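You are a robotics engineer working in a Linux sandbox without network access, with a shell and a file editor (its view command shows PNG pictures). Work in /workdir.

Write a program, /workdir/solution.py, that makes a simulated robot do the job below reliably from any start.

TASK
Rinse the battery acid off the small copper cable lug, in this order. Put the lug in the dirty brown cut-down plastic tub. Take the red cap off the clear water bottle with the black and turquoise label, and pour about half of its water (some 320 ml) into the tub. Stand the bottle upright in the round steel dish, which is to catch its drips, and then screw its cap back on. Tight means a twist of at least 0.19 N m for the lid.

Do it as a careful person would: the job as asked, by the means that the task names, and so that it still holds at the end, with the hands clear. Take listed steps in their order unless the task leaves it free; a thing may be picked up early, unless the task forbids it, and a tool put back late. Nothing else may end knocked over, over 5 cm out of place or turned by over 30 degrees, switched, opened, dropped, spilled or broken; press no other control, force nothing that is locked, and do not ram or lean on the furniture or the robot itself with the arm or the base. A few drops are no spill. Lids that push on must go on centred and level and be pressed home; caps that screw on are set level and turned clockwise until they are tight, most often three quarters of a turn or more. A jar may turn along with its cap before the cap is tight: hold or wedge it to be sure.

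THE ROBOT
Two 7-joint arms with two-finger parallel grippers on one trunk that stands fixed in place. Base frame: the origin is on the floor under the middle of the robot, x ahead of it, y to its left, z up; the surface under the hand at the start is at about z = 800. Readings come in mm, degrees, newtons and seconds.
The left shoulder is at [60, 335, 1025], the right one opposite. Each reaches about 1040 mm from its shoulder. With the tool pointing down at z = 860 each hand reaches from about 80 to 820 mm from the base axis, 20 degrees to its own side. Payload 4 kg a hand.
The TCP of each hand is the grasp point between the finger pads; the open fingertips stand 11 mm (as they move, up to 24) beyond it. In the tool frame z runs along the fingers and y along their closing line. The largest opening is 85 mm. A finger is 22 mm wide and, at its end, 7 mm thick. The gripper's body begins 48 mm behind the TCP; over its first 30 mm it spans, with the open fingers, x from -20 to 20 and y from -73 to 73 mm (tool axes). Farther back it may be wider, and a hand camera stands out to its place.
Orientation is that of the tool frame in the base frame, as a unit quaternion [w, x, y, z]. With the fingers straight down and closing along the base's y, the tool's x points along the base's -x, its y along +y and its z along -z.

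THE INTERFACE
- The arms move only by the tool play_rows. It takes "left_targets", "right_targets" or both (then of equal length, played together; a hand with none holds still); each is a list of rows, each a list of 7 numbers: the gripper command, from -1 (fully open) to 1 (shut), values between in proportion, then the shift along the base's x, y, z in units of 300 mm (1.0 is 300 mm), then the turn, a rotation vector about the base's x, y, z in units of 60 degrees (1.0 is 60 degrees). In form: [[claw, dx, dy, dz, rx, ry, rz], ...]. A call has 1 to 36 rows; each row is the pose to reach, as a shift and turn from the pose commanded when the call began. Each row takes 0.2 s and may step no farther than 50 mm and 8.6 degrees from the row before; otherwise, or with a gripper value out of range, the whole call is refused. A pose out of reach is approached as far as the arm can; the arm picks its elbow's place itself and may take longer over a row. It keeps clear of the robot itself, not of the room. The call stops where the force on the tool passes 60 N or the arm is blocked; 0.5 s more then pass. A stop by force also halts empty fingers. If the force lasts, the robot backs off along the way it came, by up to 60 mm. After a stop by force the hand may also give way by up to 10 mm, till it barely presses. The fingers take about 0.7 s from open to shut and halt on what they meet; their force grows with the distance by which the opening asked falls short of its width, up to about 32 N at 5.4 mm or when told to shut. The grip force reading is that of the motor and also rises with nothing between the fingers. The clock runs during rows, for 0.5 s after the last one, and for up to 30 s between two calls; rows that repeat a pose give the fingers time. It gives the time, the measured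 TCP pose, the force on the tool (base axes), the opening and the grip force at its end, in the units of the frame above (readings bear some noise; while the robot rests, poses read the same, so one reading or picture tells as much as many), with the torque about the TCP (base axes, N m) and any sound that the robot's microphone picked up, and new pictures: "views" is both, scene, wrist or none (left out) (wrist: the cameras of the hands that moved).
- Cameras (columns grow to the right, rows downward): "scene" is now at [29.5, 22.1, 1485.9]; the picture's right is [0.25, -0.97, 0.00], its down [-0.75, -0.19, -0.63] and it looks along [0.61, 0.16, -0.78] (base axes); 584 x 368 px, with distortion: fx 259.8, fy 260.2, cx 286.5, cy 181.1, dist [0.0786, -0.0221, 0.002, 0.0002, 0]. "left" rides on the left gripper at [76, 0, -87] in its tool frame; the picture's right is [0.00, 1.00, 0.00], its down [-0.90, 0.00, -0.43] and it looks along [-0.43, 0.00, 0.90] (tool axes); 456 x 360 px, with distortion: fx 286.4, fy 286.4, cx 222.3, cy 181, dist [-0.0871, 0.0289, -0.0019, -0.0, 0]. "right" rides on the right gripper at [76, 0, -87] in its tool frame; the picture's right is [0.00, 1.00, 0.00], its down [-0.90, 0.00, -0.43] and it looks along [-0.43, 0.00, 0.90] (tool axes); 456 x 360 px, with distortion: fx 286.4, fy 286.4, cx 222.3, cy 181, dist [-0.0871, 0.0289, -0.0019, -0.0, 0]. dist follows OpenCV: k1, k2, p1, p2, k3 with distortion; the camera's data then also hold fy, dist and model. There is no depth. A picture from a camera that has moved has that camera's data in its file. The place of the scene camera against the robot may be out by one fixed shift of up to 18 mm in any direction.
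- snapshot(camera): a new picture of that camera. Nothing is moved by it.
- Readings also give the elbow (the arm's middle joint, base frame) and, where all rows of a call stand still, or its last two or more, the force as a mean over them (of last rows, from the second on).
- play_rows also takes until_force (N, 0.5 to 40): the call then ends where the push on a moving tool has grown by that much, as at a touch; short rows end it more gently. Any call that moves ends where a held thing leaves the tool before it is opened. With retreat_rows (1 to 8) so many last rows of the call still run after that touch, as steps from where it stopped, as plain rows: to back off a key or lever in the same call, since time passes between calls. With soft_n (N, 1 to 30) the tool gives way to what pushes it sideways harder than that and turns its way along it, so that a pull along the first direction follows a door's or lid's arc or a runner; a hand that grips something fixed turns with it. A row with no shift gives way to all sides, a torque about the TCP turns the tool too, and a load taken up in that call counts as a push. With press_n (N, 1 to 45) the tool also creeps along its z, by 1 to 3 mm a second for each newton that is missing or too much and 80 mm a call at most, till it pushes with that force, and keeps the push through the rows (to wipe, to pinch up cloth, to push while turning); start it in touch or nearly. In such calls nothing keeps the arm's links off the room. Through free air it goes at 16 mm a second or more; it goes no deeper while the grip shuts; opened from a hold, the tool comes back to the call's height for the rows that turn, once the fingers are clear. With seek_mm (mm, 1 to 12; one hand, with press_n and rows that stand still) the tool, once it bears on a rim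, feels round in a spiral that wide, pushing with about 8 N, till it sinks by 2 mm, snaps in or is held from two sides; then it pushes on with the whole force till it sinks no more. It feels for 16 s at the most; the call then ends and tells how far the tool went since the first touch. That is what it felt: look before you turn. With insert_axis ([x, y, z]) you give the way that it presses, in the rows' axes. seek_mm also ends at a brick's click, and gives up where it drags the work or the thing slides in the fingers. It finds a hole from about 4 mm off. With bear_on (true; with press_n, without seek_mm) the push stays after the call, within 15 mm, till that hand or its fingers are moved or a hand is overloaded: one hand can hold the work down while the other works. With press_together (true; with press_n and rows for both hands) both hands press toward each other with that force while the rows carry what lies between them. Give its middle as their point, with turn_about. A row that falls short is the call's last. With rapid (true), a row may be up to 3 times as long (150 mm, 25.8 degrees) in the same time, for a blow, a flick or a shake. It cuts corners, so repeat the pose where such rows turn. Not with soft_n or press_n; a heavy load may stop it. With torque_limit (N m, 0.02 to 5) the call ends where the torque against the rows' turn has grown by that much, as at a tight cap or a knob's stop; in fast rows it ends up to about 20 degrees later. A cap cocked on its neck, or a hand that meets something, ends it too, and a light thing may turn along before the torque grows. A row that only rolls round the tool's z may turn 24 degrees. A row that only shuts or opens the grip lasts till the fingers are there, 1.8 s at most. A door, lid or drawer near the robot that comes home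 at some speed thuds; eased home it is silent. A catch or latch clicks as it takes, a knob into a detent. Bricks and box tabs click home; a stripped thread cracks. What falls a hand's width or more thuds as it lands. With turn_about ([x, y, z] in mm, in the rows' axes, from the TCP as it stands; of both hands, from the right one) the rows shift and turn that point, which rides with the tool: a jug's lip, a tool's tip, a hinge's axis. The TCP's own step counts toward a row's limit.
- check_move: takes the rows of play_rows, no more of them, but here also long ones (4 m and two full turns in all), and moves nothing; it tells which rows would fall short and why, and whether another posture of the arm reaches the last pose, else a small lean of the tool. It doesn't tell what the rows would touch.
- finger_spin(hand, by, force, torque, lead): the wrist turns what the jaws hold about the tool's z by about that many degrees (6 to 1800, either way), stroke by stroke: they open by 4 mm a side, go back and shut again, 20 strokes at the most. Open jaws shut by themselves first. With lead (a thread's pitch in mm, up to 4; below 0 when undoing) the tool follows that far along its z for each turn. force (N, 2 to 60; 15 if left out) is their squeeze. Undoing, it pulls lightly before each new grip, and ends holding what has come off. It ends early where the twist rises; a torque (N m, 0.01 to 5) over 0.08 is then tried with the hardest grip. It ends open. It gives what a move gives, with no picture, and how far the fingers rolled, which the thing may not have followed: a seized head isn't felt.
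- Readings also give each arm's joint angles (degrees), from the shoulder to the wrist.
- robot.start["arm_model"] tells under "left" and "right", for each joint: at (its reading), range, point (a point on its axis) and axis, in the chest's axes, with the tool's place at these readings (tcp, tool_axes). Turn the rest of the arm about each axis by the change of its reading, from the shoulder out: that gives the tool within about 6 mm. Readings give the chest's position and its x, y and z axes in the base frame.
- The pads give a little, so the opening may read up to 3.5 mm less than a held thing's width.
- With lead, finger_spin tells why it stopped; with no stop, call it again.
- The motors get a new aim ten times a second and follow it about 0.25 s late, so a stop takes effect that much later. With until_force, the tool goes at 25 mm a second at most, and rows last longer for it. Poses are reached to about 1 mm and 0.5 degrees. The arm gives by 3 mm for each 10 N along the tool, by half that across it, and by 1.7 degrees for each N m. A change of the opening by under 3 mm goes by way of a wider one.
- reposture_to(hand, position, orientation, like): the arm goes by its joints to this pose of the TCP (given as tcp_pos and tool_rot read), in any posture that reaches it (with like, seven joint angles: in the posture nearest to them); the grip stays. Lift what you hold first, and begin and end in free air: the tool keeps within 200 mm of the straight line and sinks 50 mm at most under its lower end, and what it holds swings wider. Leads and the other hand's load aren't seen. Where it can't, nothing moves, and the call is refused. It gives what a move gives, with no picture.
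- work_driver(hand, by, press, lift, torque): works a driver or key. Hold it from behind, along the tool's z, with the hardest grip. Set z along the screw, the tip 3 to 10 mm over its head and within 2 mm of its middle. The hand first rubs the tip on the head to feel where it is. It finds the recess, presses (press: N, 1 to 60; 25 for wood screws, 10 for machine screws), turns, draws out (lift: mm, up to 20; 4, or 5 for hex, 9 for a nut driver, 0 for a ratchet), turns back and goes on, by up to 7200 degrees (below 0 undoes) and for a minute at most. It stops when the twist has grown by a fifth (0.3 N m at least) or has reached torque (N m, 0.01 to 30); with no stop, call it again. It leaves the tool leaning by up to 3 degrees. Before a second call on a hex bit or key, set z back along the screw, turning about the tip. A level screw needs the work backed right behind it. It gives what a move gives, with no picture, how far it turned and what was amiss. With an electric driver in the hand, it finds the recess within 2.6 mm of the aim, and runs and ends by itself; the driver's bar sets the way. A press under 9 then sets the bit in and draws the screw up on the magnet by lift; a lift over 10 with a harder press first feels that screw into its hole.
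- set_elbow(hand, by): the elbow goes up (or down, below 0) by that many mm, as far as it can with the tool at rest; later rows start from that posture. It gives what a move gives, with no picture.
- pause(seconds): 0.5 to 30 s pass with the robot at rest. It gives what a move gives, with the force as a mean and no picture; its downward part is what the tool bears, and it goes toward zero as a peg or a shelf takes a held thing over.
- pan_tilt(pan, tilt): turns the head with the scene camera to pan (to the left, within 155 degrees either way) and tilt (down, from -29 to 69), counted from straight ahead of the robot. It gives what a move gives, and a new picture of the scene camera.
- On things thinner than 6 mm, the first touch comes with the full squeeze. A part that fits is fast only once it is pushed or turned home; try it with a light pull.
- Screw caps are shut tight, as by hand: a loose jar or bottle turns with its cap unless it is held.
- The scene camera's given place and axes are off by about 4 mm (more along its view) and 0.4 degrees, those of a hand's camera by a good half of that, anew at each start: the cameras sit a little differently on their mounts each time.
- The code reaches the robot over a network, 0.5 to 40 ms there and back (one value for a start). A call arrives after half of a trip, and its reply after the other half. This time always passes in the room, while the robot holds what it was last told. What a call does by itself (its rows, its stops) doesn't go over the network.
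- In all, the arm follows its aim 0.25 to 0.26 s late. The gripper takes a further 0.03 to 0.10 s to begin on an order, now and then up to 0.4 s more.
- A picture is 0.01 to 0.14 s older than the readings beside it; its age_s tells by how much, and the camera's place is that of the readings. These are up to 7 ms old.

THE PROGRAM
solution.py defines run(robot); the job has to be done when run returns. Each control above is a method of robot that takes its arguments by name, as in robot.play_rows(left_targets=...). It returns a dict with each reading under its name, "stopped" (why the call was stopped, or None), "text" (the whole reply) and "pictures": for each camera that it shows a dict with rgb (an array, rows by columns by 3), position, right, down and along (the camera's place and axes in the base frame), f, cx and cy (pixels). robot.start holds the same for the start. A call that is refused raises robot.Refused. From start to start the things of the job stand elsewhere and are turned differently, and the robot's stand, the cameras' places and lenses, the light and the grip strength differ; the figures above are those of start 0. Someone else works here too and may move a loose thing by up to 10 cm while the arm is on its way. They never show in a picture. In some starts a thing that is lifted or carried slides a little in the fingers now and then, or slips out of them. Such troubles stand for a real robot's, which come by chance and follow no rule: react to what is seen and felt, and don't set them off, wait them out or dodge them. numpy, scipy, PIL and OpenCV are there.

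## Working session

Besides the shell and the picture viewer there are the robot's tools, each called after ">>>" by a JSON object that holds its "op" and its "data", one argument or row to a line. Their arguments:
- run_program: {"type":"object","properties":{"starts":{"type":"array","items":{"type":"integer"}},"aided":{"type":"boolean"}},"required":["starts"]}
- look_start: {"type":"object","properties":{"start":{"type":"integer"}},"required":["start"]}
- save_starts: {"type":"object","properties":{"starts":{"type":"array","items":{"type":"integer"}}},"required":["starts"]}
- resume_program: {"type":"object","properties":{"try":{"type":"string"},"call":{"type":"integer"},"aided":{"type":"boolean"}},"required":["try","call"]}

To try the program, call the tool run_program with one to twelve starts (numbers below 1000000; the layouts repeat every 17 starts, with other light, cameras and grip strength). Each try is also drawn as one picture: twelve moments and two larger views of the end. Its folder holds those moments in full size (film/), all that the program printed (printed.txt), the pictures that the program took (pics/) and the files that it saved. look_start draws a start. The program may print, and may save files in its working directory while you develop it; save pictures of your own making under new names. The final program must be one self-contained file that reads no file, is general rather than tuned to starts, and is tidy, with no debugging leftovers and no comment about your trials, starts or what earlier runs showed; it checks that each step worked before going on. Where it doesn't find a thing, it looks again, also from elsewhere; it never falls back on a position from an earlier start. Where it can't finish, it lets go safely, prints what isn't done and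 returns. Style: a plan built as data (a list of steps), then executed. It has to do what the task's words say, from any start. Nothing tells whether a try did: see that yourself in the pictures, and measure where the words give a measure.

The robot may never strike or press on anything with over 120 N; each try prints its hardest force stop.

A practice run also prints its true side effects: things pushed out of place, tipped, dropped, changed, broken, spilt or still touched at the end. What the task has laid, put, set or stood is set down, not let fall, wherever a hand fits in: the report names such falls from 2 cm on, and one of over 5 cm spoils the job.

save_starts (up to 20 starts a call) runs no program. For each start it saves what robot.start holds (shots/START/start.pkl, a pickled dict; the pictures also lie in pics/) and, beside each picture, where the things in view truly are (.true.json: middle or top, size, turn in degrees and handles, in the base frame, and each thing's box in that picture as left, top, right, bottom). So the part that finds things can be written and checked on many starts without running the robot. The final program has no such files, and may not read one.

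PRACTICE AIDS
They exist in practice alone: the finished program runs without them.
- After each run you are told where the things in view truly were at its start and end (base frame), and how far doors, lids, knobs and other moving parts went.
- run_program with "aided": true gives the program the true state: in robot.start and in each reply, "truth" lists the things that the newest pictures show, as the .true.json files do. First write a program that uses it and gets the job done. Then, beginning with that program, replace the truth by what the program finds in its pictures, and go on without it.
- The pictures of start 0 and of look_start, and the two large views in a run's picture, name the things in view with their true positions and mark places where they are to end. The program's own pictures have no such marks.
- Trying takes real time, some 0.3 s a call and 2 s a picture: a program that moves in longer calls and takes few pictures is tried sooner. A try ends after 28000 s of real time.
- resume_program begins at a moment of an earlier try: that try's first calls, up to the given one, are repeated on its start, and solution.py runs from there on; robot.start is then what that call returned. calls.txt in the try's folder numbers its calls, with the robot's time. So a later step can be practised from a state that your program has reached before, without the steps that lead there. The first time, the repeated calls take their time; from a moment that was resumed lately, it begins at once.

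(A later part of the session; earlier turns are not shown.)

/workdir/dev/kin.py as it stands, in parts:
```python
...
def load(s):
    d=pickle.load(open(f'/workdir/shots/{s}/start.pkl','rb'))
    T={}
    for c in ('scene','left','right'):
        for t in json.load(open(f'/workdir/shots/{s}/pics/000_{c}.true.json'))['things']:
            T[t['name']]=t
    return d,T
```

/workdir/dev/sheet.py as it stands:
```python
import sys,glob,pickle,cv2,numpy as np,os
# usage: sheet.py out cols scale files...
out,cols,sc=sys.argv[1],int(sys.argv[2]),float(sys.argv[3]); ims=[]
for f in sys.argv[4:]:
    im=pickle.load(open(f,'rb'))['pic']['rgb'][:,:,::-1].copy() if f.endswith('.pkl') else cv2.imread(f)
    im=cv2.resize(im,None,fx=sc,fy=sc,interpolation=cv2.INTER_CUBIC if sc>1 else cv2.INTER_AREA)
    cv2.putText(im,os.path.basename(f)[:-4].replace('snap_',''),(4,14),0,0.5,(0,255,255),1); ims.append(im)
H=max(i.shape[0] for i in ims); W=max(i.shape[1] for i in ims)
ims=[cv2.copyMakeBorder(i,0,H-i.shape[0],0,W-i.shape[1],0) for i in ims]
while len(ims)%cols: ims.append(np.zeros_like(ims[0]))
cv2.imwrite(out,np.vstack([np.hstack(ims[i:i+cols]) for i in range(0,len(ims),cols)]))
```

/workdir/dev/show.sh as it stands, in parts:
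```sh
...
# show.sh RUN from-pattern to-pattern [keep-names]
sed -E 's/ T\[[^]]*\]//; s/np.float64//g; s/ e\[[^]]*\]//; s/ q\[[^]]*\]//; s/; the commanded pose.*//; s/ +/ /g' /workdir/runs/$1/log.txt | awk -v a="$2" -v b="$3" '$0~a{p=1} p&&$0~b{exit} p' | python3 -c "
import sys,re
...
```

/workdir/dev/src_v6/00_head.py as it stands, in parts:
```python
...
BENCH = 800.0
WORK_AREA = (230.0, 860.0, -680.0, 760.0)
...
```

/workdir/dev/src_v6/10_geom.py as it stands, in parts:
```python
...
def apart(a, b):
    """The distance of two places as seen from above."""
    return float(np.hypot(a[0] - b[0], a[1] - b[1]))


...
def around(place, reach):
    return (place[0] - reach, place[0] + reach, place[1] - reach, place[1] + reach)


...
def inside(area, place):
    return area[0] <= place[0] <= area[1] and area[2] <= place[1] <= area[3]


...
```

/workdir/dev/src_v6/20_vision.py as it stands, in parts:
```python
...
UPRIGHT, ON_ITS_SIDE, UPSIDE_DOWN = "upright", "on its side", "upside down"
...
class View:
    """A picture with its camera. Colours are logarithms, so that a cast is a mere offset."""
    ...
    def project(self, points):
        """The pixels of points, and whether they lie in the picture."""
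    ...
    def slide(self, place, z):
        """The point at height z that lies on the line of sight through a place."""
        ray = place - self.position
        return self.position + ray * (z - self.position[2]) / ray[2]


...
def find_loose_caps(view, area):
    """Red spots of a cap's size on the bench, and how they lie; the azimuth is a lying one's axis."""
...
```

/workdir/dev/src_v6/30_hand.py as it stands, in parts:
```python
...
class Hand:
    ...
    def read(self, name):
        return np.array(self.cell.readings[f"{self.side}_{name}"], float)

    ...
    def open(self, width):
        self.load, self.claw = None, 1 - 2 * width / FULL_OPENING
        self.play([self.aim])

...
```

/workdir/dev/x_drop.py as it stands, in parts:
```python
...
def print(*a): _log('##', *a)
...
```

>>> {"op": "run_program", "data": {
  "starts": [68,69,70,71,72,73,74,75,76,77,79,84],
  "aided": true
}}

```text
start 68: the program ran to its end; ended at 296 s after 179 calls; force stops 0; side effects: none; picture: runs/024_start68/film.png
truly, at the start (base frame, mm): cable lug middle [548.0, -312.0, 805.0], turned -95.0 degrees; cut-down tub middle [557.0, -84.0, 837.0], turned 81.0 degrees; deionised water bottle middle [430.0, 364.0, 921.0], turned -12.0 degrees; dish top [709.0, 176.0, 814.0], turned -118.0 degrees; lid middle [430.0, 364.0, 1035.0], turned -12.0 degrees
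truly, at the end (base frame, mm): cut-down tub middle [557.0, -84.0, 837.0], turned 81.0 degrees; deionised water bottle middle [714.0, 177.0, 935.0], turned -22.0 degrees; dish top [709.0, 176.0, 814.0], turned -118.0 degrees; lid middle [714.0, 177.0, 1049.0], turned -100.0 degrees; scrap of emery cloth middle [712.0, -415.0, 806.0], its own corners [[696.0, -372.0, 805.0], [692.0, -457.0, 807.0], [729.0, -458.0, 806.0], [732.0, -374.0, 807.0]], 94% lying open; starter armature middle [791.0, -310.0, 834.0], turned -131.0 degrees; tester switch middle [718.0, 282.0, 824.0], turned to -17.9 degrees (shut -18.0, open 18.0); steel parts dish middle [709.0, 176.0, 821.0], turned -118.0 degrees; taped carton middle [755.0, -187.0, 818.0], turned -89.0 degrees; shift fork middle [817.0, -288.0, 868.0], turned to -0.0 degrees (shut 0.0, open 22.0); centre plate middle [807.0, -291.0, 839.0], turned to 0.0 degrees (shut 0.0, open 360.0)
truly, parts that move: shift fork turns from 0 (shut) to 22 (open) degrees: -0 at the start, -0 to -0 on the way, -0 at the end; centre plate turns from 0 (shut) to 360 (open) degrees: 0 at the start, 0 to 0 on the way, 0 at the end; drive pinion slides from 0 (shut) to 15 (open) mm: -0 at the start, -0 to -0 on the way, -0 at the end; tester switch turns from -18 (shut) to 18 (open) degrees: -17.9 at the start, -17.9 to -17.9 on the way, -17.9 at the end; vice jaw slides from 0 (shut) to 80 (open) mm: 0 at the start, 0 to 0 on the way, 0 at the end; vice screw bar turns from 0 (shut) to 200 (open) degrees: 0 at the start, 0 to 0 on the way, 0 at the end; growler switch turns from -18 (shut) to 18 (open) degrees: -17.9 at the start, -17.9 to -17.9 on the way, -17.9 at the end
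fault: lug belief
About 327 ml are in the tub.
The cap took 265 degrees and a twist of 0.67 N m.
The job is done.

start 69: the program ran to its end; ended at 276 s after 169 calls; force stops 0; side effects: cable lug was dropped, not set down; cable lug was let fall 9 cm into its place; picture: runs/024_start69/film.png
truly, at the start (base frame, mm): cable lug middle [524.0, -418.0, 805.0], turned 21.0 degrees; cut-down tub middle [494.0, -293.0, 837.0], turned -27.0 degrees; deionised water bottle middle [354.0, 43.0, 921.0], turned 144.0 degrees; dish top [628.0, 137.0, 814.0], turned 114.0 degrees; lid middle [354.0, 43.0, 1035.0], turned 144.0 degrees; steel parts dish middle [628.0, 137.0, 821.0], turned 114.0 degrees
truly, at the end (base frame, mm): cut-down tub middle [494.0, -293.0, 837.0], turned -27.0 degrees; deionised water bottle middle [631.0, 135.0, 935.0], turned 104.0 degrees; dish top [628.0, 137.0, 814.0], turned 114.0 degrees; lid middle [631.0, 135.0, 1049.0], turned 98.0 degrees; starter armature middle [741.0, -310.0, 834.0], turned -131.0 degrees; scrap of emery cloth middle [662.0, -415.0, 806.0], its own corners [[646.0, -372.0, 805.0], [642.0, -457.0, 807.0], [679.0, -458.0, 806.0], [682.0, -374.0, 807.0]], 94% lying open; shift fork middle [767.0, -289.0, 868.0], turned to -0.0 degrees (shut 0.0, open 22.0); taped carton middle [705.0, -187.0, 818.0], turned -89.0 degrees; centre plate middle [757.0, -291.0, 839.0], turned to 0.0 degrees (shut 0.0, open 360.0); solenoid plunger middle [721.0, -405.0, 813.0], turned -80.0 degrees; drive pinion middle [777.0, -268.0, 834.0], slid to -0.0 (shut 0.0, open 15.0); steel parts dish middle [628.0, 137.0, 821.0], turned 114.0 degrees; tester switch middle [668.0, 282.0, 824.0], turned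 to -17.9 degrees (shut -18.0, open 18.0); rubber ring middle [772.0, -383.0, 806.0], turned -90.0 degrees
truly, parts that move: shift fork turns from 0 (shut) to 22 (open) degrees: -0 at the start, -0 to -0 on the way, -0 at the end; centre plate turns from 0 (shut) to 360 (open) degrees: 0 at the start, 0 to 0 on the way, 0 at the end; drive pinion slides from 0 (shut) to 15 (open) mm: -0 at the start, -0 to -0 on the way, -0 at the end; spray trigger turns from 0 (shut) to 16 (open) degrees: -0 at the start, -0 to -0 on the way, -0 at the end; tester switch turns from -18 (shut) to 18 (open) degrees: -17.9 at the start, -17.9 to -17.9 on the way, -17.9 at the end; growler switch turns from -18 (shut) to 18 (open) degrees: -17.9 at the start, -17.9 to -17.9 on the way, -17.9 at the end
fault: lug drop
Tried to put the lug in the tub, but the lug slipped out of the fingers.
About 309 ml are in the tub.
The cap took 266 degrees and a twist of 0.70 N m.
The job is done.

start 70: the program ran to its end; ended at 296 s after 184 calls; force stops 0; side effects: none; picture: runs/024_start70/film.png
truly, at the start (base frame, mm): cable lug middle [407.0, -317.0, 805.0], turned 176.0 degrees; cut-down tub middle [427.0, -41.0, 837.0], turned 105.0 degrees; deionised water bottle middle [469.0, 171.0, 921.0], turned -103.0 degrees; dish top [712.0, 148.0, 814.0], turned 100.0 degrees; lid middle [469.0, 171.0, 1035.0], turned -103.0 degrees
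truly, at the end (base frame, mm): cut-down tub middle [427.0, -40.0, 837.0], turned 106.0 degrees; deionised water bottle middle [715.0, 148.0, 935.0], turned -132.0 degrees; dish top [712.0, 148.0, 814.0], turned 100.0 degrees; lid middle [715.0, 148.0, 1049.0], turned -169.0 degrees; scrap of emery cloth middle [712.0, -365.0, 806.0], its own corners [[696.0, -322.0, 805.0], [692.0, -407.0, 807.0], [729.0, -408.0, 806.0], [732.0, -324.0, 807.0]], 94% lying open; starter armature middle [791.0, -260.0, 834.0], turned -131.0 degrees; steel parts dish middle [712.0, 148.0, 821.0], turned 100.0 degrees; shift fork middle [817.0, -239.0, 868.0], turned to -0.0 degrees (shut 0.0, open 22.0); taped carton middle [755.0, -137.0, 818.0], turned -89.0 degrees; solenoid plunger middle [771.0, -355.0, 813.0], turned -80.0 degrees; centre plate middle [807.0, -241.0, 839.0], turned to 0.0 degrees (shut 0.0, open 360.0); tester switch middle [718.0, 332.0, 824.0], turned to -17.9 degrees (shut -18.0, open 18.0)
truly, parts that move: centre plate turns from 0 (shut) to 360 (open) degrees: 0 at the start, 0 to 0 on the way, 0 at the end; drive pinion slides from 0 (shut) to 15 (open) mm: -0 at the start, -0 to -0 on the way, -0 at the end; tester switch turns from -18 (shut) to 18 (open) degrees: -17.9 at the start, -17.9 to -17.9 on the way, -17.9 at the end; growler switch turns from -18 (shut) to 18 (open) degrees: -17.9 at the start, -17.9 to -17.9 on the way, -17.9 at the end; shift fork turns from 0 (shut) to 22 (open) degrees: -0 at the start, -0 to -0 on the way, -0 at the end
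fault: bottle belief
Tried to take hold of the bottle, but the bottle is not where it was.
About 306 ml are in the tub.
The cap took 265 degrees and a twist of 0.71 N m.
The job is done.

start 71: the program ran to its end; ended at 282 s after 177 calls; force stops 0; side effects: none; picture: runs/024_start71/film.png
truly, at the start (base frame, mm): cable lug middle [394.0, -347.0, 805.0], turned 164.0 degrees; cut-down tub middle [536.0, -115.0, 837.0], turned 41.0 degrees; deionised water bottle middle [523.0, 224.0, 921.0], turned -50.0 degrees; dish top [707.0, 138.0, 815.0], turned 142.0 degrees; lid middle [523.0, 224.0, 1035.0], turned -50.0 degrees
truly, at the end (base frame, mm): cut-down tub middle [536.0, -114.0, 837.0], turned 41.0 degrees; deionised water bottle middle [709.0, 142.0, 936.0], turned -65.0 degrees; dish top [707.0, 138.0, 814.0], turned 143.0 degrees; lid middle [709.0, 143.0, 1050.0], turned -126.0 degrees; scrap of emery cloth middle [712.0, -365.0, 806.0], its own corners [[696.0, -322.0, 805.0], [692.0, -407.0, 807.0], [729.0, -408.0, 806.0], [732.0, -324.0, 807.0]], 94% lying open; starter armature middle [791.0, -260.0, 834.0], turned -131.0 degrees; steel parts dish middle [707.0, 138.0, 821.0], turned 143.0 degrees; shift fork middle [817.0, -239.0, 868.0], turned to -0.0 degrees (shut 0.0, open 22.0); taped carton middle [755.0, -137.0, 818.0], turned -89.0 degrees; solenoid plunger middle [771.0, -355.0, 813.0], turned -80.0 degrees; centre plate middle [807.0, -241.0, 839.0], turned to 0.0 degrees (shut 0.0, open 360.0); tester switch middle [718.0, 332.0, 824.0], turned to -17.9 degrees (shut -18.0, open 18.0)
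truly, parts that move: shift fork turns from 0 (shut) to 22 (open) degrees: -0 at the start, -0 to -0 on the way, -0 at the end; centre plate turns from 0 (shut) to 360 (open) degrees: 0 at the start, 0 to 0 on the way, 0 at the end; spray trigger turns from 0 (shut) to 16 (open) degrees: -0 at the start, -0 to -0 on the way, -0 at the end; tester switch turns from -18 (shut) to 18 (open) degrees: -17.9 at the start, -17.9 to -17.9 on the way, -17.9 at the end; growler switch turns from -18 (shut) to 18 (open) degrees: -17.9 at the start, -17.9 to -17.9 on the way, -17.9 at the end; drive pinion slides from 0 (shut) to 15 (open) mm: -0 at the start, -0 to -0 on the way, -0 at the end
fault: dish belief
About 304 ml are in the tub.
Tried to stand the bottle in the dish, but the dish is not where it was.
The cap took 265 degrees and a twist of 0.45 N m.
The job is done.

start 72: the program ran to its end; ended at 323 s after 193 calls; force stops 0; side effects: none; picture: runs/024_start72/film.png
truly, at the start (base frame, mm): cable lug middle [430.0, -231.0, 805.0], turned -175.0 degrees; cut-down tub middle [485.0, 76.0, 837.0], turned 175.0 degrees; deionised water bottle middle [511.0, 273.0, 921.0], turned -53.0 degrees; dish top [740.0, 77.0, 815.0], turned 60.0 degrees; lid middle [511.0, 273.0, 1035.0], turned -53.0 degrees
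truly, at the end (base frame, mm): cut-down tub middle [483.0, 76.0, 837.0], turned 177.0 degrees; deionised water bottle middle [731.0, 86.0, 936.0], turned -72.0 degrees; dish top [741.0, 78.0, 815.0], turned 59.0 degrees; lid middle [729.0, 87.0, 1050.0], turned -127.0 degrees; steel parts dish middle [741.0, 78.0, 822.0], turned 59.0 degrees; scrap of emery cloth middle [762.0, -365.0, 806.0], its own corners [[746.0, -322.0, 805.0], [742.0, -407.0, 807.0], [779.0, -408.0, 806.0], [782.0, -324.0, 807.0]], 94% lying open
truly, parts that move: centre plate turns from 0 (shut) to 360 (open) degrees: 0 at the start, 0 to 0 on the way, 0 at the end; tester switch turns from -18 (shut) to 18 (open) degrees: -17.9 at the start, -17.9 to -17.9 on the way, -17.9 at the end; shift fork turns from 0 (shut) to 22 (open) degrees: -0 at the start, -0 to -0 on the way, -0 at the end; drive pinion slides from 0 (shut) to 15 (open) mm: -0 at the start, -0 to -0 on the way, -0 at the end; growler switch turns from -18 (shut) to 18 (open) degrees: -17.9 at the start, -17.9 to -17.9 on the way, -17.9 at the end; spray trigger turns from 0 (shut) to 16 (open) degrees: -0 at the start, -0 to -0 on the way, -0 at the end
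fault: no scene
About 317 ml are in the tub.
The cap took 265 degrees and a twist of 0.41 N m.
The job is done.

start 73: the program ran to its end; ended at 325 s after 204 calls; force stops 0; side effects: none; picture: runs/024_start73/film.png
truly, at the start (base frame, mm): cable lug middle [494.0, -170.0, 805.0], turned -37.0 degrees; cut-down tub middle [441.0, 47.0, 837.0], turned -25.0 degrees; deionised water bottle middle [382.0, 310.0, 921.0], turned 47.0 degrees; dish top [652.0, 138.0, 814.0], turned 26.0 degrees; lid middle [382.0, 310.0, 1035.0], turned 47.0 degrees
truly, at the end (base frame, mm): cut-down tub middle [441.0, 47.0, 837.0], turned -25.0 degrees; deionised water bottle middle [650.0, 142.0, 935.0], turned 14.0 degrees; dish top [652.0, 138.0, 814.0], turned 26.0 degrees; lid middle [650.0, 142.0, 1049.0], turned -38.0 degrees; scrap of emery cloth middle [712.0, -415.0, 806.0], its own corners [[696.0, -372.0, 805.0], [692.0, -457.0, 807.0], [729.0, -458.0, 806.0], [732.0, -374.0, 807.0]], 94% lying open; starter armature middle [791.0, -310.0, 834.0], turned -131.0 degrees; taped carton middle [755.0, -187.0, 818.0], turned -89.0 degrees; steel parts dish middle [652.0, 138.0, 821.0], turned 26.0 degrees; shift fork middle [817.0, -288.0, 868.0], turned to -0.0 degrees (shut 0.0, open 22.0); centre plate middle [807.0, -291.0, 839.0], turned to 0.0 degrees (shut 0.0, open 360.0); tester switch middle [718.0, 282.0, 824.0], turned to -17.9 degrees (shut -18.0, open 18.0)
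truly, parts that move: centre plate turns from 0 (shut) to 360 (open) degrees: 0 at the start, 0 to 0 on the way, 0 at the end; drive pinion slides from 0 (shut) to 15 (open) mm: -0 at the start, -0 to -0 on the way, -0 at the end; tester switch turns from -18 (shut) to 18 (open) degrees: -17.9 at the start, -17.9 to -17.9 on the way, -17.9 at the end; vice jaw slides from 0 (shut) to 80 (open) mm: 0 at the start, 0 to 0 on the way, 0 at the end; vice screw bar turns from 0 (shut) to 200 (open) degrees: 0 at the start, 0 to 0 on the way, 0 at the end; growler switch turns from -18 (shut) to 18 (open) degrees: -17.9 at the start, -17.9 to -17.9 on the way, -17.9 at the end; shift fork turns from 0 (shut) to 22 (open) degrees: -0 at the start, -0 to -0 on the way, -0 at the end
fault: bottle out
Tried to lift the bottle, but the bottle slipped out of the fingers.
About 326 ml are in the tub.
The cap took 265 degrees and a twist of 0.46 N m.
The job is done.

start 74: the program ran to its end; ended at 296 s after 174 calls; force stops 0; side effects: none; picture: runs/024_start74/film.png
truly, at the start (base frame, mm): cable lug middle [469.0, -436.0, 805.0], turned -78.0 degrees; cut-down tub middle [518.0, -128.0, 837.0], turned 165.0 degrees; deionised water bottle middle [437.0, 363.0, 921.0], turned -131.0 degrees; dish top [655.0, 178.0, 814.0], turned 102.0 degrees; lid middle [437.0, 363.0, 1035.0], turned -131.0 degrees
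truly, at the end (base frame, mm): cut-down tub middle [519.0, -131.0, 837.0], turned 165.0 degrees; deionised water bottle middle [660.0, 177.0, 935.0], turned -139.0 degrees; dish top [655.0, 178.0, 814.0], turned 102.0 degrees; lid middle [660.0, 177.0, 1049.0], turned 140.0 degrees; starter armature middle [741.0, -310.0, 834.0], turned -131.0 degrees; scrap of emery cloth middle [662.0, -415.0, 806.0], its own corners [[646.0, -372.0, 805.0], [642.0, -457.0, 807.0], [679.0, -458.0, 806.0], [682.0, -374.0, 807.0]], 94% lying open; taped carton middle [705.0, -187.0, 818.0], turned -89.0 degrees; shift fork middle [767.0, -288.0, 868.0], turned to -0.0 degrees (shut 0.0, open 22.0); centre plate middle [757.0, -291.0, 839.0], turned to 0.0 degrees (shut 0.0, open 360.0); solenoid plunger middle [722.0, -405.0, 813.0], turned -80.0 degrees; tester switch middle [668.0, 282.0, 824.0], turned to -17.9 degrees (shut -18.0, open 18.0); drive pinion middle [777.0, -267.0, 834.0], slid to -0.0 (shut 0.0, open 15.0); steel parts dish middle [655.0, 178.0, 821.0], turned 102.0 degrees; carbon brush middle [690.0, -472.0, 811.0], turned 10.0 degrees
truly, parts that move: shift fork turns from 0 (shut) to 22 (open) degrees: -0 at the start, -0 to -0 on the way, -0 at the end; centre plate turns from 0 (shut) to 360 (open) degrees: 0 at the start, 0 to 0 on the way, 0 at the end; drive pinion slides from 0 (shut) to 15 (open) mm: -0 at the start, -0 to -0 on the way, -0 at the end; tester switch turns from -18 (shut) to 18 (open) degrees: -17.9 at the start, -17.9 to -17.9 on the way, -17.9 at the end; growler switch turns from -18 (shut) to 18 (open) degrees: -17.9 at the start, -17.9 to -17.9 on the way, -17.9 at the end
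fault: cap offset
About 331 ml are in the tub.
The cap took 266 degrees and a twist of 0.63 N m.
The job is done.

start 75: the program ran to its end; ended at 512 s after 293 calls; force stops 0; side effects: none; picture: runs/024_start75/film.png
truly, at the start (base frame, mm): cable lug middle [360.0, -52.0, 805.0], turned 112.0 degrees; cut-down tub middle [465.0, -331.0, 837.0], turned 51.0 degrees; deionised water bottle middle [448.0, 395.0, 921.0], turned -172.0 degrees; dish top [623.0, 40.0, 815.0], turned -34.0 degrees; lid middle [448.0, 395.0, 1035.0], turned -172.0 degrees; steel parts dish middle [623.0, 40.0, 822.0], turned -34.0 degrees
truly, at the end (base frame, mm): cut-down tub middle [465.0, -332.0, 837.0], turned 51.0 degrees; deionised water bottle middle [617.0, 43.0, 936.0], turned 179.0 degrees; dish top [623.0, 40.0, 815.0], turned -34.0 degrees; lid middle [616.0, 44.0, 1050.0], turned -58.0 degrees; scrap of emery cloth middle [662.0, -415.0, 806.0], its own corners [[646.0, -372.0, 805.0], [642.0, -457.0, 807.0], [679.0, -458.0, 806.0], [682.0, -374.0, 807.0]], 94% lying open; starter armature middle [741.0, -310.0, 834.0], turned -131.0 degrees; shift fork middle [767.0, -288.0, 868.0], turned to -0.0 degrees (shut 0.0, open 22.0); taped carton middle [705.0, -187.0, 818.0], turned -89.0 degrees; centre plate middle [757.0, -291.0, 839.0], turned to 0.0 degrees (shut 0.0, open 360.0); solenoid plunger middle [722.0, -405.0, 813.0], turned -80.0 degrees; carbon brush middle [690.0, -472.0, 811.0], turned 10.0 degrees; drive pinion middle [777.0, -267.0, 834.0], slid to -0.0 (shut 0.0, open 15.0); steel parts dish middle [623.0, 40.0, 822.0], turned -34.0 degrees; carbon brush middle [678.0, -508.0, 811.0], turned -80.0 degrees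; rubber ring middle [772.0, -383.0, 806.0], turned -90.0 degrees
truly, parts that move: shift fork turns from 0 (shut) to 22 (open) degrees: -0 at the start, -0 to -0 on the way, -0 at the end; centre plate turns from 0 (shut) to 360 (open) degrees: 0 at the start, 0 to 0 on the way, 0 at the end; tester switch turns from -18 (shut) to 18 (open) degrees: -17.9 at the start, -17.9 to -17.9 on the way, -17.9 at the end; growler switch turns from -18 (shut) to 18 (open) degrees: -17.9 at the start, -17.9 to -17.9 on the way, -17.9 at the end; vice jaw slides from 0 (shut) to 80 (open) mm: 0 at the start, 0 to 0 on the way, 0 at the end; drive pinion slides from 0 (shut) to 15 (open) mm: -0 at the start, -0 to -0 on the way, -0 at the end; vice screw bar turns from 0 (shut) to 200 (open) degrees: 0 at the start, 0 to 0 on the way, 0 at the end
fault: cap drop early
Tried to set the cap down, but the cap slipped out of the fingers.
About 331 ml are in the tub.
The cap took 265 degrees and a twist of 0.60 N m.
The job is done.

start 76: the program ran to its end; ended at 695 s after 398 calls; force stops 0; side effects: none; picture: runs/024_start76/film.png
truly, at the start (base frame, mm): cable lug middle [536.0, -330.0, 805.0], turned -74.0 degrees; cut-down tub middle [484.0, -203.0, 837.0], turned -90.0 degrees; deionised water bottle middle [478.0, 137.0, 921.0], turned -6.0 degrees; dish top [645.0, 92.0, 815.0], turned -168.0 degrees; lid middle [478.0, 137.0, 1035.0], turned -6.0 degrees; steel parts dish middle [645.0, 92.0, 822.0], turned -168.0 degrees
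truly, at the end (base frame, mm): cut-down tub middle [484.0, -200.0, 837.0], turned -89.0 degrees; deionised water bottle middle [638.0, 95.0, 936.0], turned -24.0 degrees; dish top [646.0, 92.0, 815.0], turned -168.0 degrees; scrap of emery cloth middle [662.0, -365.0, 806.0], its own corners [[646.0, -322.0, 805.0], [642.0, -407.0, 807.0], [679.0, -408.0, 806.0], [682.0, -324.0, 807.0]], 94% lying open; starter armature middle [741.0, -260.0, 834.0], turned -131.0 degrees; shift fork middle [767.0, -239.0, 868.0], turned to -0.0 degrees (shut 0.0, open 22.0); carbon brush middle [690.0, -422.0, 811.0], turned 10.0 degrees; centre plate middle [757.0, -241.0, 839.0], turned to 0.0 degrees (shut 0.0, open 360.0); solenoid plunger middle [721.0, -355.0, 813.0], turned -80.0 degrees; taped carton middle [705.0, -137.0, 818.0], turned -89.0 degrees; carbon brush middle [678.0, -458.0, 811.0], turned -80.0 degrees; drive pinion middle [777.0, -218.0, 834.0], slid to -0.0 (shut 0.0, open 15.0); rubber ring middle [772.0, -333.0, 806.0], turned -90.0 degrees; keeper sleeve middle [708.0, -498.0, 813.0], turned -90.0 degrees
truly, parts that move: shift fork turns from 0 (shut) to 22 (open) degrees: -0 at the start, -0 to -0 on the way, -0 at the end; centre plate turns from 0 (shut) to 360 (open) degrees: 0 at the start, 0 to 0 on the way, 0 at the end; drive pinion slides from 0 (shut) to 15 (open) mm: -0 at the start, -0 to -0 on the way, -0 at the end; spray trigger turns from 0 (shut) to 16 (open) degrees: -0 at the start, -0 to -0 on the way, -0 at the end; tester switch turns from -18 (shut) to 18 (open) degrees: -17.9 at the start, -17.9 to -17.9 on the way, -17.9 at the end; growler switch turns from -18 (shut) to 18 (open) degrees: -17.9 at the start, -17.9 to -17.9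 on the way, -17.9 at the end
fault: cocked
About 309 ml are in the tub.
Tried to screw the cap tight, but the cap did not take the thread.
Tried to set the cap on the neck, but the cap slipped out of the fingers.
Tried to stand the cap upright at a free place, but the cap is nowhere to be seen.
Tried to stand the cap upright at a free place, but the cap is nowhere to be seen.
Tried to stand the cap upright at a free place, but the cap is nowhere to be seen.
Tried to stand the cap upright at a free place, but the cap is nowhere to be seen.
Tried to stand the cap upright at a free place, but the cap is nowhere to be seen.
Tried to stand the cap upright at a free place, but the cap is nowhere to be seen.
Not done: screw the cap tight; take the hands away.

start 77: the program ran to its end; ended at 325 s after 194 calls; force stops 0; side effects: none; picture: runs/024_start77/film.png
truly, at the start (base frame, mm): cable lug middle [475.0, -437.0, 805.0], turned 112.0 degrees; cut-down tub middle [475.0, -130.0, 837.0], turned 58.0 degrees; deionised water bottle middle [491.0, 22.0, 921.0], turned -151.0 degrees; dish top [650.0, 32.0, 815.0], turned 79.0 degrees; lid middle [491.0, 22.0, 1035.0], turned -151.0 degrees
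truly, at the end (base frame, mm): cut-down tub middle [475.0, -130.0, 837.0], turned 58.0 degrees; deionised water bottle middle [644.0, 38.0, 936.0], turned -174.0 degrees; dish top [650.0, 32.0, 815.0], turned 79.0 degrees; lid middle [642.0, 39.0, 1050.0], turned 148.0 degrees; scrap of emery cloth middle [662.0, -415.0, 806.0], its own corners [[646.0, -372.0, 805.0], [642.0, -457.0, 807.0], [679.0, -458.0, 806.0], [682.0, -374.0, 807.0]], 94% lying open; starter armature middle [741.0, -310.0, 834.0], turned -131.0 degrees; shift fork middle [767.0, -289.0, 868.0], turned to -0.0 degrees (shut 0.0, open 22.0); taped carton middle [705.0, -187.0, 818.0], turned -89.0 degrees; centre plate middle [757.0, -291.0, 839.0], turned to 0.0 degrees (shut 0.0, open 360.0); solenoid plunger middle [721.0, -405.0, 813.0], turned -80.0 degrees; carbon brush middle [690.0, -472.0, 811.0], turned 10.0 degrees; drive pinion middle [777.0, -268.0, 834.0], slid to -0.0 (shut 0.0, open 15.0); steel parts dish middle [650.0, 32.0, 822.0], turned 79.0 degrees; carbon brush middle [678.0, -508.0, 811.0], turned -80.0 degrees; rubber ring middle [772.0, -383.0, 806.0], turned -90.0 degrees
truly, parts that move: centre plate turns from 0 (shut) to 360 (open) degrees: 0 at the start, 0 to 0 on the way, 0 at the end; drive pinion slides from 0 (shut) to 15 (open) mm: -0 at the start, -0 to -0 on the way, -0 at the end; tester switch turns from -18 (shut) to 18 (open) degrees: -17.9 at the start, -17.9 to -17.9 on the way, -17.9 at the end; shift fork turns from 0 (shut) to 22 (open) degrees: -0 at the start, -0 to -0 on the way, -0 at the end; growler switch turns from -18 (shut) to 18 (open) degrees: -17.9 at the start, -17.9 to -17.9 on the way, -17.9 at the end; spray trigger turns from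 0 (shut) to 16 (open) degrees: -0 at the start, -0 to -0 on the way, -0 at the end
fault: short pour
About 236 ml are in the tub.
Tried to pour half of the water into the tub, but the check failed.
About 324 ml are in the tub.
The cap took 261 degrees and a twist of 0.53 N m.
The job is done.

start 79: the program ran to its end; ended at 341 s after 215 calls; force stops 0; side effects: none; picture: runs/024_start79/film.png
truly, at the start (base frame, mm): cable lug middle [597.0, -409.0, 805.0], turned -49.0 degrees; cut-down tub middle [483.0, -102.0, 837.0], turned 23.0 degrees; deionised water bottle middle [451.0, 165.0, 921.0], turned -157.0 degrees; dish top [671.0, 226.0, 814.0], turned -71.0 degrees; lid middle [451.0, 165.0, 1035.0], turned -157.0 degrees
truly, at the end (base frame, mm): cut-down tub middle [484.0, -103.0, 837.0], turned 23.0 degrees; deionised water bottle middle [676.0, 229.0, 935.0], turned 168.0 degrees; dish top [671.0, 226.0, 814.0], turned -71.0 degrees; lid middle [676.0, 229.0, 1049.0], turned 146.0 degrees; scrap of emery cloth middle [712.0, -365.0, 806.0], its own corners [[696.0, -322.0, 805.0], [692.0, -407.0, 807.0], [729.0, -408.0, 806.0], [732.0, -324.0, 807.0]], 94% lying open; starter armature middle [791.0, -260.0, 834.0], turned -131.0 degrees; steel parts dish middle [671.0, 226.0, 821.0], turned -71.0 degrees; shift fork middle [817.0, -239.0, 868.0], turned to -0.0 degrees (shut 0.0, open 22.0); tester switch middle [718.0, 332.0, 824.0], turned to -17.9 degrees (shut -18.0, open 18.0); taped carton middle [755.0, -137.0, 818.0], turned -89.0 degrees; solenoid plunger middle [771.0, -355.0, 813.0], turned -80.0 degrees; centre plate middle [807.0, -241.0, 839.0], turned to 0.0 degrees (shut 0.0, open 360.0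)
truly, parts that move: shift fork turns from 0 (shut) to 22 (open) degrees: -0 at the start, -0 to -0 on the way, -0 at the end; centre plate turns from 0 (shut) to 360 (open) degrees: 0 at the start, 0 to 0 on the way, 0 at the end; drive pinion slides from 0 (shut) to 15 (open) mm: -0 at the start, -0 to -0 on the way, -0 at the end; spring coil slides from 0 (shut) to 5 (open) mm: 0 at the start, 0 to 0 on the way, 0 at the end; plier handle turns from 0 (shut) to 42 (open) degrees: 24.1 at the start, 24.1 to 24.1 on the way, 24.1 at the end; tester switch turns from -18 (shut) to 18 (open) degrees: -17.9 at the start, -17.9 to -17.9 on the way, -17.9 at the end; growler switch turns from -18 (shut) to 18 (open) degrees: -17.9 at the start, -17.9 to -17.9 on the way, -17.9 at the end
fault: cap belief
About 353 ml are in the tub.
The cap took 264 degrees and a twist of 0.62 N m.
The job is done.

start 84: the program ran to its end; ended at 344 s after 208 calls; force stops 0; side effects: none; picture: runs/024_start84/film.png
truly, at the start (base frame, mm): cable lug middle [591.0, -279.0, 805.0], turned -172.0 degrees; cut-down tub middle [423.0, 149.0, 837.0], turned -167.0 degrees; deionised water bottle middle [547.0, 401.0, 921.0], turned -24.0 degrees; dish top [653.0, 138.0, 814.0], turned 97.0 degrees; lid middle [547.0, 401.0, 1035.0], turned -24.0 degrees
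truly, at the end (base frame, mm): cut-down tub middle [424.0, 149.0, 837.0], turned -167.0 degrees; deionised water bottle middle [658.0, 138.0, 935.0], turned -37.0 degrees; dish top [653.0, 138.0, 814.0], turned 97.0 degrees; lid middle [658.0, 138.0, 1049.0], turned -122.0 degrees; scrap of emery cloth middle [712.0, -315.0, 806.0], its own corners [[696.0, -272.0, 805.0], [692.0, -357.0, 807.0], [729.0, -358.0, 806.0], [732.0, -274.0, 807.0]], 94% lying open; carbon brush middle [740.0, -372.0, 811.0], turned 10.0 degrees; starter armature middle [791.0, -210.0, 834.0], turned -131.0 degrees; steel parts dish middle [653.0, 138.0, 821.0], turned 97.0 degrees; solenoid plunger middle [771.0, -305.0, 813.0], turned -80.0 degrees; shift fork middle [817.0, -189.0, 868.0], turned to -0.0 degrees (shut 0.0, open 22.0)
truly, parts that move: tester switch turns from -18 (shut) to 18 (open) degrees: -17.9 at the start, -17.9 to -17.9 on the way, -17.9 at the end; shift fork turns from 0 (shut) to 22 (open) degrees: -0 at the start, -0 to -0 on the way, -0 at the end; centre plate turns from 0 (shut) to 360 (open) degrees: 0 at the start, 0 to 0 on the way, 0 at the end; drive pinion slides from 0 (shut) to 15 (open) mm: -0 at the start, -0 to -0 on the way, -0 at the end; spray trigger turns from 0 (shut) to 16 (open) degrees: -0 at the start, -0 to -0 on the way, -0 at the end; growler switch turns from -18 (shut) to 18 (open) degrees: -17.9 at the start, -17.9 to -17.9 on the way, -17.9 at the end
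fault: no scene
About 308 ml are in the tub.
The cap took 265 degrees and a twist of 0.56 N m.
The job is done.
```

```bash
cd /workdir; grep -n -B8 -A4 "slipped out" runs/024_start76/log.txt | sed -E 's/ T\[[^]]*\]//; s/ e\[[^]]*\]//; s/ q\[[^]]*\]//; s/; the commanded pose.*//; s/ +/ /g' | grep -v "snap\|spot" | cut -c1-150; grep -n "lid \[" runs/024_start76/log.txt | tail -2 | cut -c1-200; ls runs/024_start76/*stand_cap* | head -11 > /tmp/l; python3 dev/sheet.py view/s76.png 4 0.8 $(cat /tmp/l)
for r in 023_start45 023_start49 022_start61 022_start67; do python3 - $r <<'EOF'
import sys,re
L=open(f'/workdir/runs/{sys.argv[1]}/log.txt').read().split('\n')
for i,l in enumerate(L):
    if 'slipped out' in l and 'cap' in l:
        p=[x for x in L[:i] if 'play_r l' in x][-1]; print(sys.argv[1],'lost at',re.search(r' p(\[[^]]*\])',p)[1],end=' -> ')
        for m in L[i:]:
            k=' snap ' in m and re.search(r'lid \[[^]]*\] y\S+ t\w+',m)
            if k: print(k[0]); break
EOF
done
```

```text
246- 303.8 play_r l 8 {'until_force': 3} p[509.2 401. 826.5] w49.9/0 F[ 0.2 0.2 -0.4]
247- 305.0 play_r l 1 p[509.1 401.1 826.6] w33.9/31 F[ 0.4 -0.3 0.4]
248- 306.5 play_r l 4 p[495.2 410.4 866.3] w33.9/31 F[ 0.8 -0.5 -0.3]
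249- 307.4 play_r l 2 p[494.7 410.9 900.6] w33.9/31 F[-0.2 0.2 -0.7]
250-[307s/875] pick_up_cap True
251- 311.8 play_r l 18 p[ 636.2 207.3 1101.4] w0.0/23 F[-1.2 -0.2 0. ]
252- > heard: thud
253- > stopped in row 18 (left hand): the held thing left the tool
254:## Tried to set the cap on the neck, but the cap slipped out of the fingers.
255-===== pick up the cap
256-===== stand the cap upright at a free place
257- 312.7 play_r r 1 p[636.8 91.3 918.7] w85.4/0 F[-0.6 -0.5 0.3]
258- 315.3 play_r r 10 p[580.4 5.4 952.5] w85.4/0 F[-0.6 -0.9 0.1]
515: 645.0 snap 120 scene tub [ 484. -200.  837.] y-89.0 t0; bottle [638.  95. 936.] y-24.0 t1; lid [306. 630. 811.] y117.0 t180
544: 677.8 snap 130 left tub [ 484. -200.  837.] y-89.0 t0; bottle [638.  95. 936.] y-24.0 t1; lid [306. 630. 811.] y117.0 t180
023_start45 lost at [ 649.7  343.4 1078.2] -> lid [511. 590. 811.] y-24.0 t180
023_start49 lost at [ 661.6  340.3 1052.3] -> lid [682. 383. 811.] y75.0 t180
022_start61 lost at [655.8 331.7 895.8] -> lid [657. 365. 811.] y-26.0 t0
022_start67 lost at [505.2 426.6 869.6] -> lid [509. 435. 817.] y159.0 t90
022_start67 lost at [507.7 432.3 862.2] -> lid [489. 388. 811.] y96.0 t0
```

View /workdir/view/s76.png

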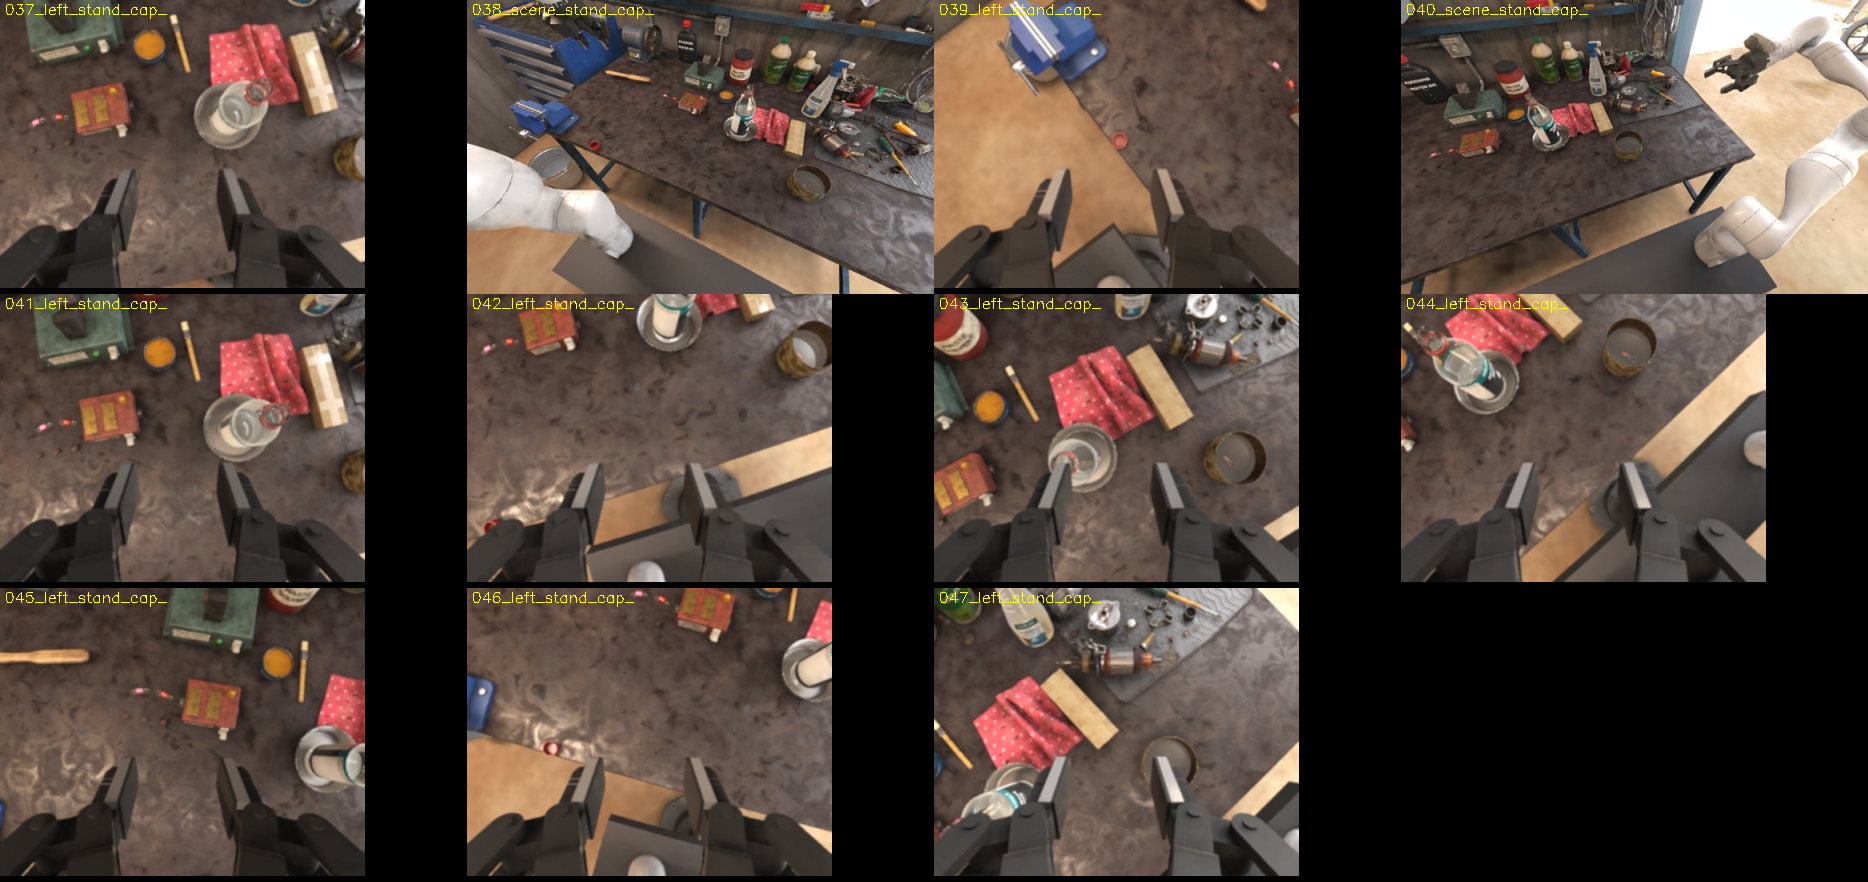

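```bash
cd /workdir && cat > dev/t_loose.py <<'EOF'
# loose-cap finder over all saved left views: misses and false finds
import sys,glob,pickle,time
from multiprocessing import Pool
for f in sorted(glob.glob('/workdir/src/[012]*.py')): exec(open(f).read())
np.set_printoptions(precision=2,suppress=True,linewidth=200)
def one(f):
    d=pickle.load(open(f,'rb')); v=View(d['pic']); t=d['truth'].get('lid')
    if v.axes[2,2]>-0.8: return
    mid=v.slide(v.position+v.axes[2],BENCH); area=around(mid,230)
    finds=[x for x in find_loose_caps(v,area) if inside(WORK_AREA,x.place)]
    c=None if t is None else np.array(t['centre'])
    loose=c is not None and c[2]<825 and inside(area,c)
    if loose:
        u,w,s=v.project(c); loose=bool(s) and 25<u<430 and 25<w<300 and not (w>195 and (u<175 or u>275)) and t.get('tilt') is not None
    hit=[x for x in finds if c is not None and apart(x.place,v.slide(c,BENCH+14))<25]
    false=[x for x in finds if c is None or apart(x.place,v.slide(c,BENCH+14))>=25]
    return f,loose,c,t and t.get('tilt'),hit,false,v.position[2]
if __name__=='__main__':
    fs=[f for f in sorted(glob.glob('/workdir/runs/0[12]*/snap_*_left_*.pkl')) if any(k in f for k in('stand_cap','pick_up_ca','stand_bott'))]
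    with Pool(12) as p: R=[r for r in p.map(one,fs,20) if r]
    L=[r for r in R if r[1]]; print(len(R),'views',len(L),'with a loose cap')
    miss=[r for r in L if not r[4]]; print('missed',len(miss))
    for r in miss[:int(sys.argv[1])]: print('  ',r[0][14:],r[2],r[3],round(r[6]))
    F=[r for r in R if r[5]]; print('false',len(F))
    for r in F[:int(sys.argv[1])]: print('  ',r[0][14:],r[5][0].place,round(r[5][0].score,2),r[2])
    name=lambda t: UPRIGHT if t<30 else UPSIDE_DOWN if t>150 else ON_ITS_SIDE
    W=[r for r in L if r[4] and r[6]<1100 and r[4][0].lie!=name(r[3])]; print('wrong lie close',len(W),'of',sum(r[6]<1100 for r in L))
    for r in W[:10]: print('  ',r[0][14:],r[3],r[4][0].lie)
    print('scores',np.percentile([r[4][0].score for r in L if r[4]],[0,1,5,50]))
EOF
nproc; time python3 dev/t_loose.py 25
```

```text
2
2456 views 799 with a loose cap
missed 38
   015_start13/snap_022_left_stand_bott.pkl [510. 480. 811.] 0 1324
   015_start13/snap_024_left_stand_bott.pkl [510. 480. 811.] 0 1324
   015_start13/snap_026_left_stand_bott.pkl [510. 480. 811.] 0 1324
   015_start13/snap_027_left_stand_bott.pkl [510. 480. 811.] 0 1324
   015_start14/snap_024_left_stand_bott.pkl [509. 440. 811.] 0 1324
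   016_start13/snap_011_left_stand_bott.pkl [508. 480. 811.] 0 1324
   016_start13/snap_013_left_stand_bott.pkl [508. 480. 811.] 0 1323
   016_start13/snap_015_left_stand_bott.pkl [508. 480. 811.] 0 1323
   016_start13/snap_016_left_stand_bott.pkl [508. 480. 811.] 0 1323
   016_start15/snap_055_left_pick_up_ca.pkl [754. 468. 811.] 180 1324
   016_start15/snap_061_left_pick_up_ca.pkl [754. 468. 811.] 180 1323
   016_start15/snap_065_left_pick_up_ca.pkl [754. 468. 811.] 180 1325
   019_start14/snap_026_left_pick_up_ca.pkl [510. 399. 811.] 0 1238
   020_start29/snap_034_left_stand_bott.pkl [478. 480. 811.] 0 1342
   020_start29/snap_036_left_stand_bott.pkl [478. 480. 811.] 0 1342
   020_start29/snap_038_left_stand_bott.pkl [478. 480. 811.] 0 1342
   020_start29/snap_039_left_stand_bott.pkl [478. 480. 811.] 0 1342
   022_start67/snap_055_left_stand_cap_.pkl [416. 345. 811.] 180 1344
   023_start45/snap_022_left_stand_bott.pkl [510. 400. 811.] 0 1343
   023_start45/snap_024_left_stand_bott.pkl [510. 400. 811.] 0 1343
   023_start45/snap_026_left_stand_bott.pkl [510. 400. 811.] 0 1343
   023_start45/snap_027_left_stand_bott.pkl [510. 400. 811.] 0 1343
   023_start47/snap_022_left_stand_bott.pkl [510. 481. 811.] 0 1345
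   023_start47/snap_024_left_stand_bott.pkl [510. 481. 811.] 0 1344
   023_start47/snap_026_left_stand_bott.pkl [510. 481. 811.] 0 1345
false 38
   014_start10/snap_046_left_pick_up_ca.pkl [512.37 395.02 814.  ] 0.52 None
   014_start2/snap_029_left_stand_bott.pkl [510.37 400.97 814.  ] 0.57 None
   014_start2/snap_035_left_stand_bott.pkl [511.03 401.2  814.  ] 0.52 None
   014_start2/snap_041_left_stand_bott.pkl [510.98 401.28 814.  ] 0.51 None
   014_start7/snap_029_left_pick_up_ca.pkl [539.57 519.95 814.  ] 0.8 None
   014_start7/snap_033_left_pick_up_ca.pkl [441.32 418.72 814.  ] 0.71 None
   015_start16/snap_030_left_pick_up_ca.pkl [512.49 563.38 814.  ] 0.79 None
   015_start7/snap_030_left_pick_up_ca.pkl [538.25 519.3  814.  ] 0.78 None
   016_start0/snap_023_left_pick_up_ca.pkl [615.23 651.16 814.  ] 0.58 None
   016_start16/snap_019_left_pick_up_ca.pkl [511.13 564.69 814.  ] 0.79 None
   016_start9/snap_022_left_pick_up_ca.pkl [515.42 398.94 814.  ] 0.77 None
   016_start9/snap_042_left_pick_up_ca.pkl [515.59 395.78 814.  ] 0.76 None
   016_start9/snap_060_left_pick_up_ca.pkl [516.28 396.11 814.  ] 0.76 None
   018_start30/snap_034_left_pick_up_ca.pkl [ 793.87 -200.81  814.  ] 0.68 None
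   018_start30/snap_036_left_pick_up_ca.pkl [ 794.44 -200.66  814.  ] 0.68 None
   018_start30/snap_038_left_pick_up_ca.pkl [ 794.3  -201.31  814.  ] 0.68 None
   018_start30/snap_040_left_pick_up_ca.pkl [ 794.09 -200.66  814.  ] 0.68 None
   019_start14/snap_025_left_pick_up_ca.pkl [512.7 397.  814. ] 0.59 None
   019_start14/snap_035_left_pick_up_ca.pkl [525.79 190.1  814.  ] 0.55 None
   019_start9/snap_019_left_stand_bott.pkl [619.15 -10.79 814.  ] 0.69 None
   019_start9/snap_065_left_pick_up_ca.pkl [515.17 401.71 814.  ] 0.77 None
   021_start2/snap_022_left_stand_bott.pkl [510.39 402.19 814.  ] 0.55 None
   021_start39/snap_033_left_stand_cap_.pkl [617.37 435.2  814.  ] 0.71 None
   022_start53/snap_021_left_stand_cap_.pkl [705.32 504.27 814.  ] 0.77 None
   022_start56/snap_021_left_stand_cap_.pkl [624.29 487.03 814.  ] 0.63 None
wrong lie close 7 of 437
   016_start13/snap_024_left_pick_up_ca.pkl 103 upright
   019_start16/snap_025_left_pick_up_ca.pkl 90 upright
   019_start16/snap_027_left_pick_up_ca.pkl 90 upright
   019_start16/snap_029_left_pick_up_ca.pkl 90 upright
   019_start16/snap_031_left_pick_up_ca.pkl 90 upright
   019_start16/snap_033_left_pick_up_ca.pkl 90 upright
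   019_start16/snap_035_left_pick_up_ca.pkl 90 upright
scores [0.5  0.52 0.57 0.75]
real	2m43.195s
user	4m33.790s
sys	0m40.172s
```

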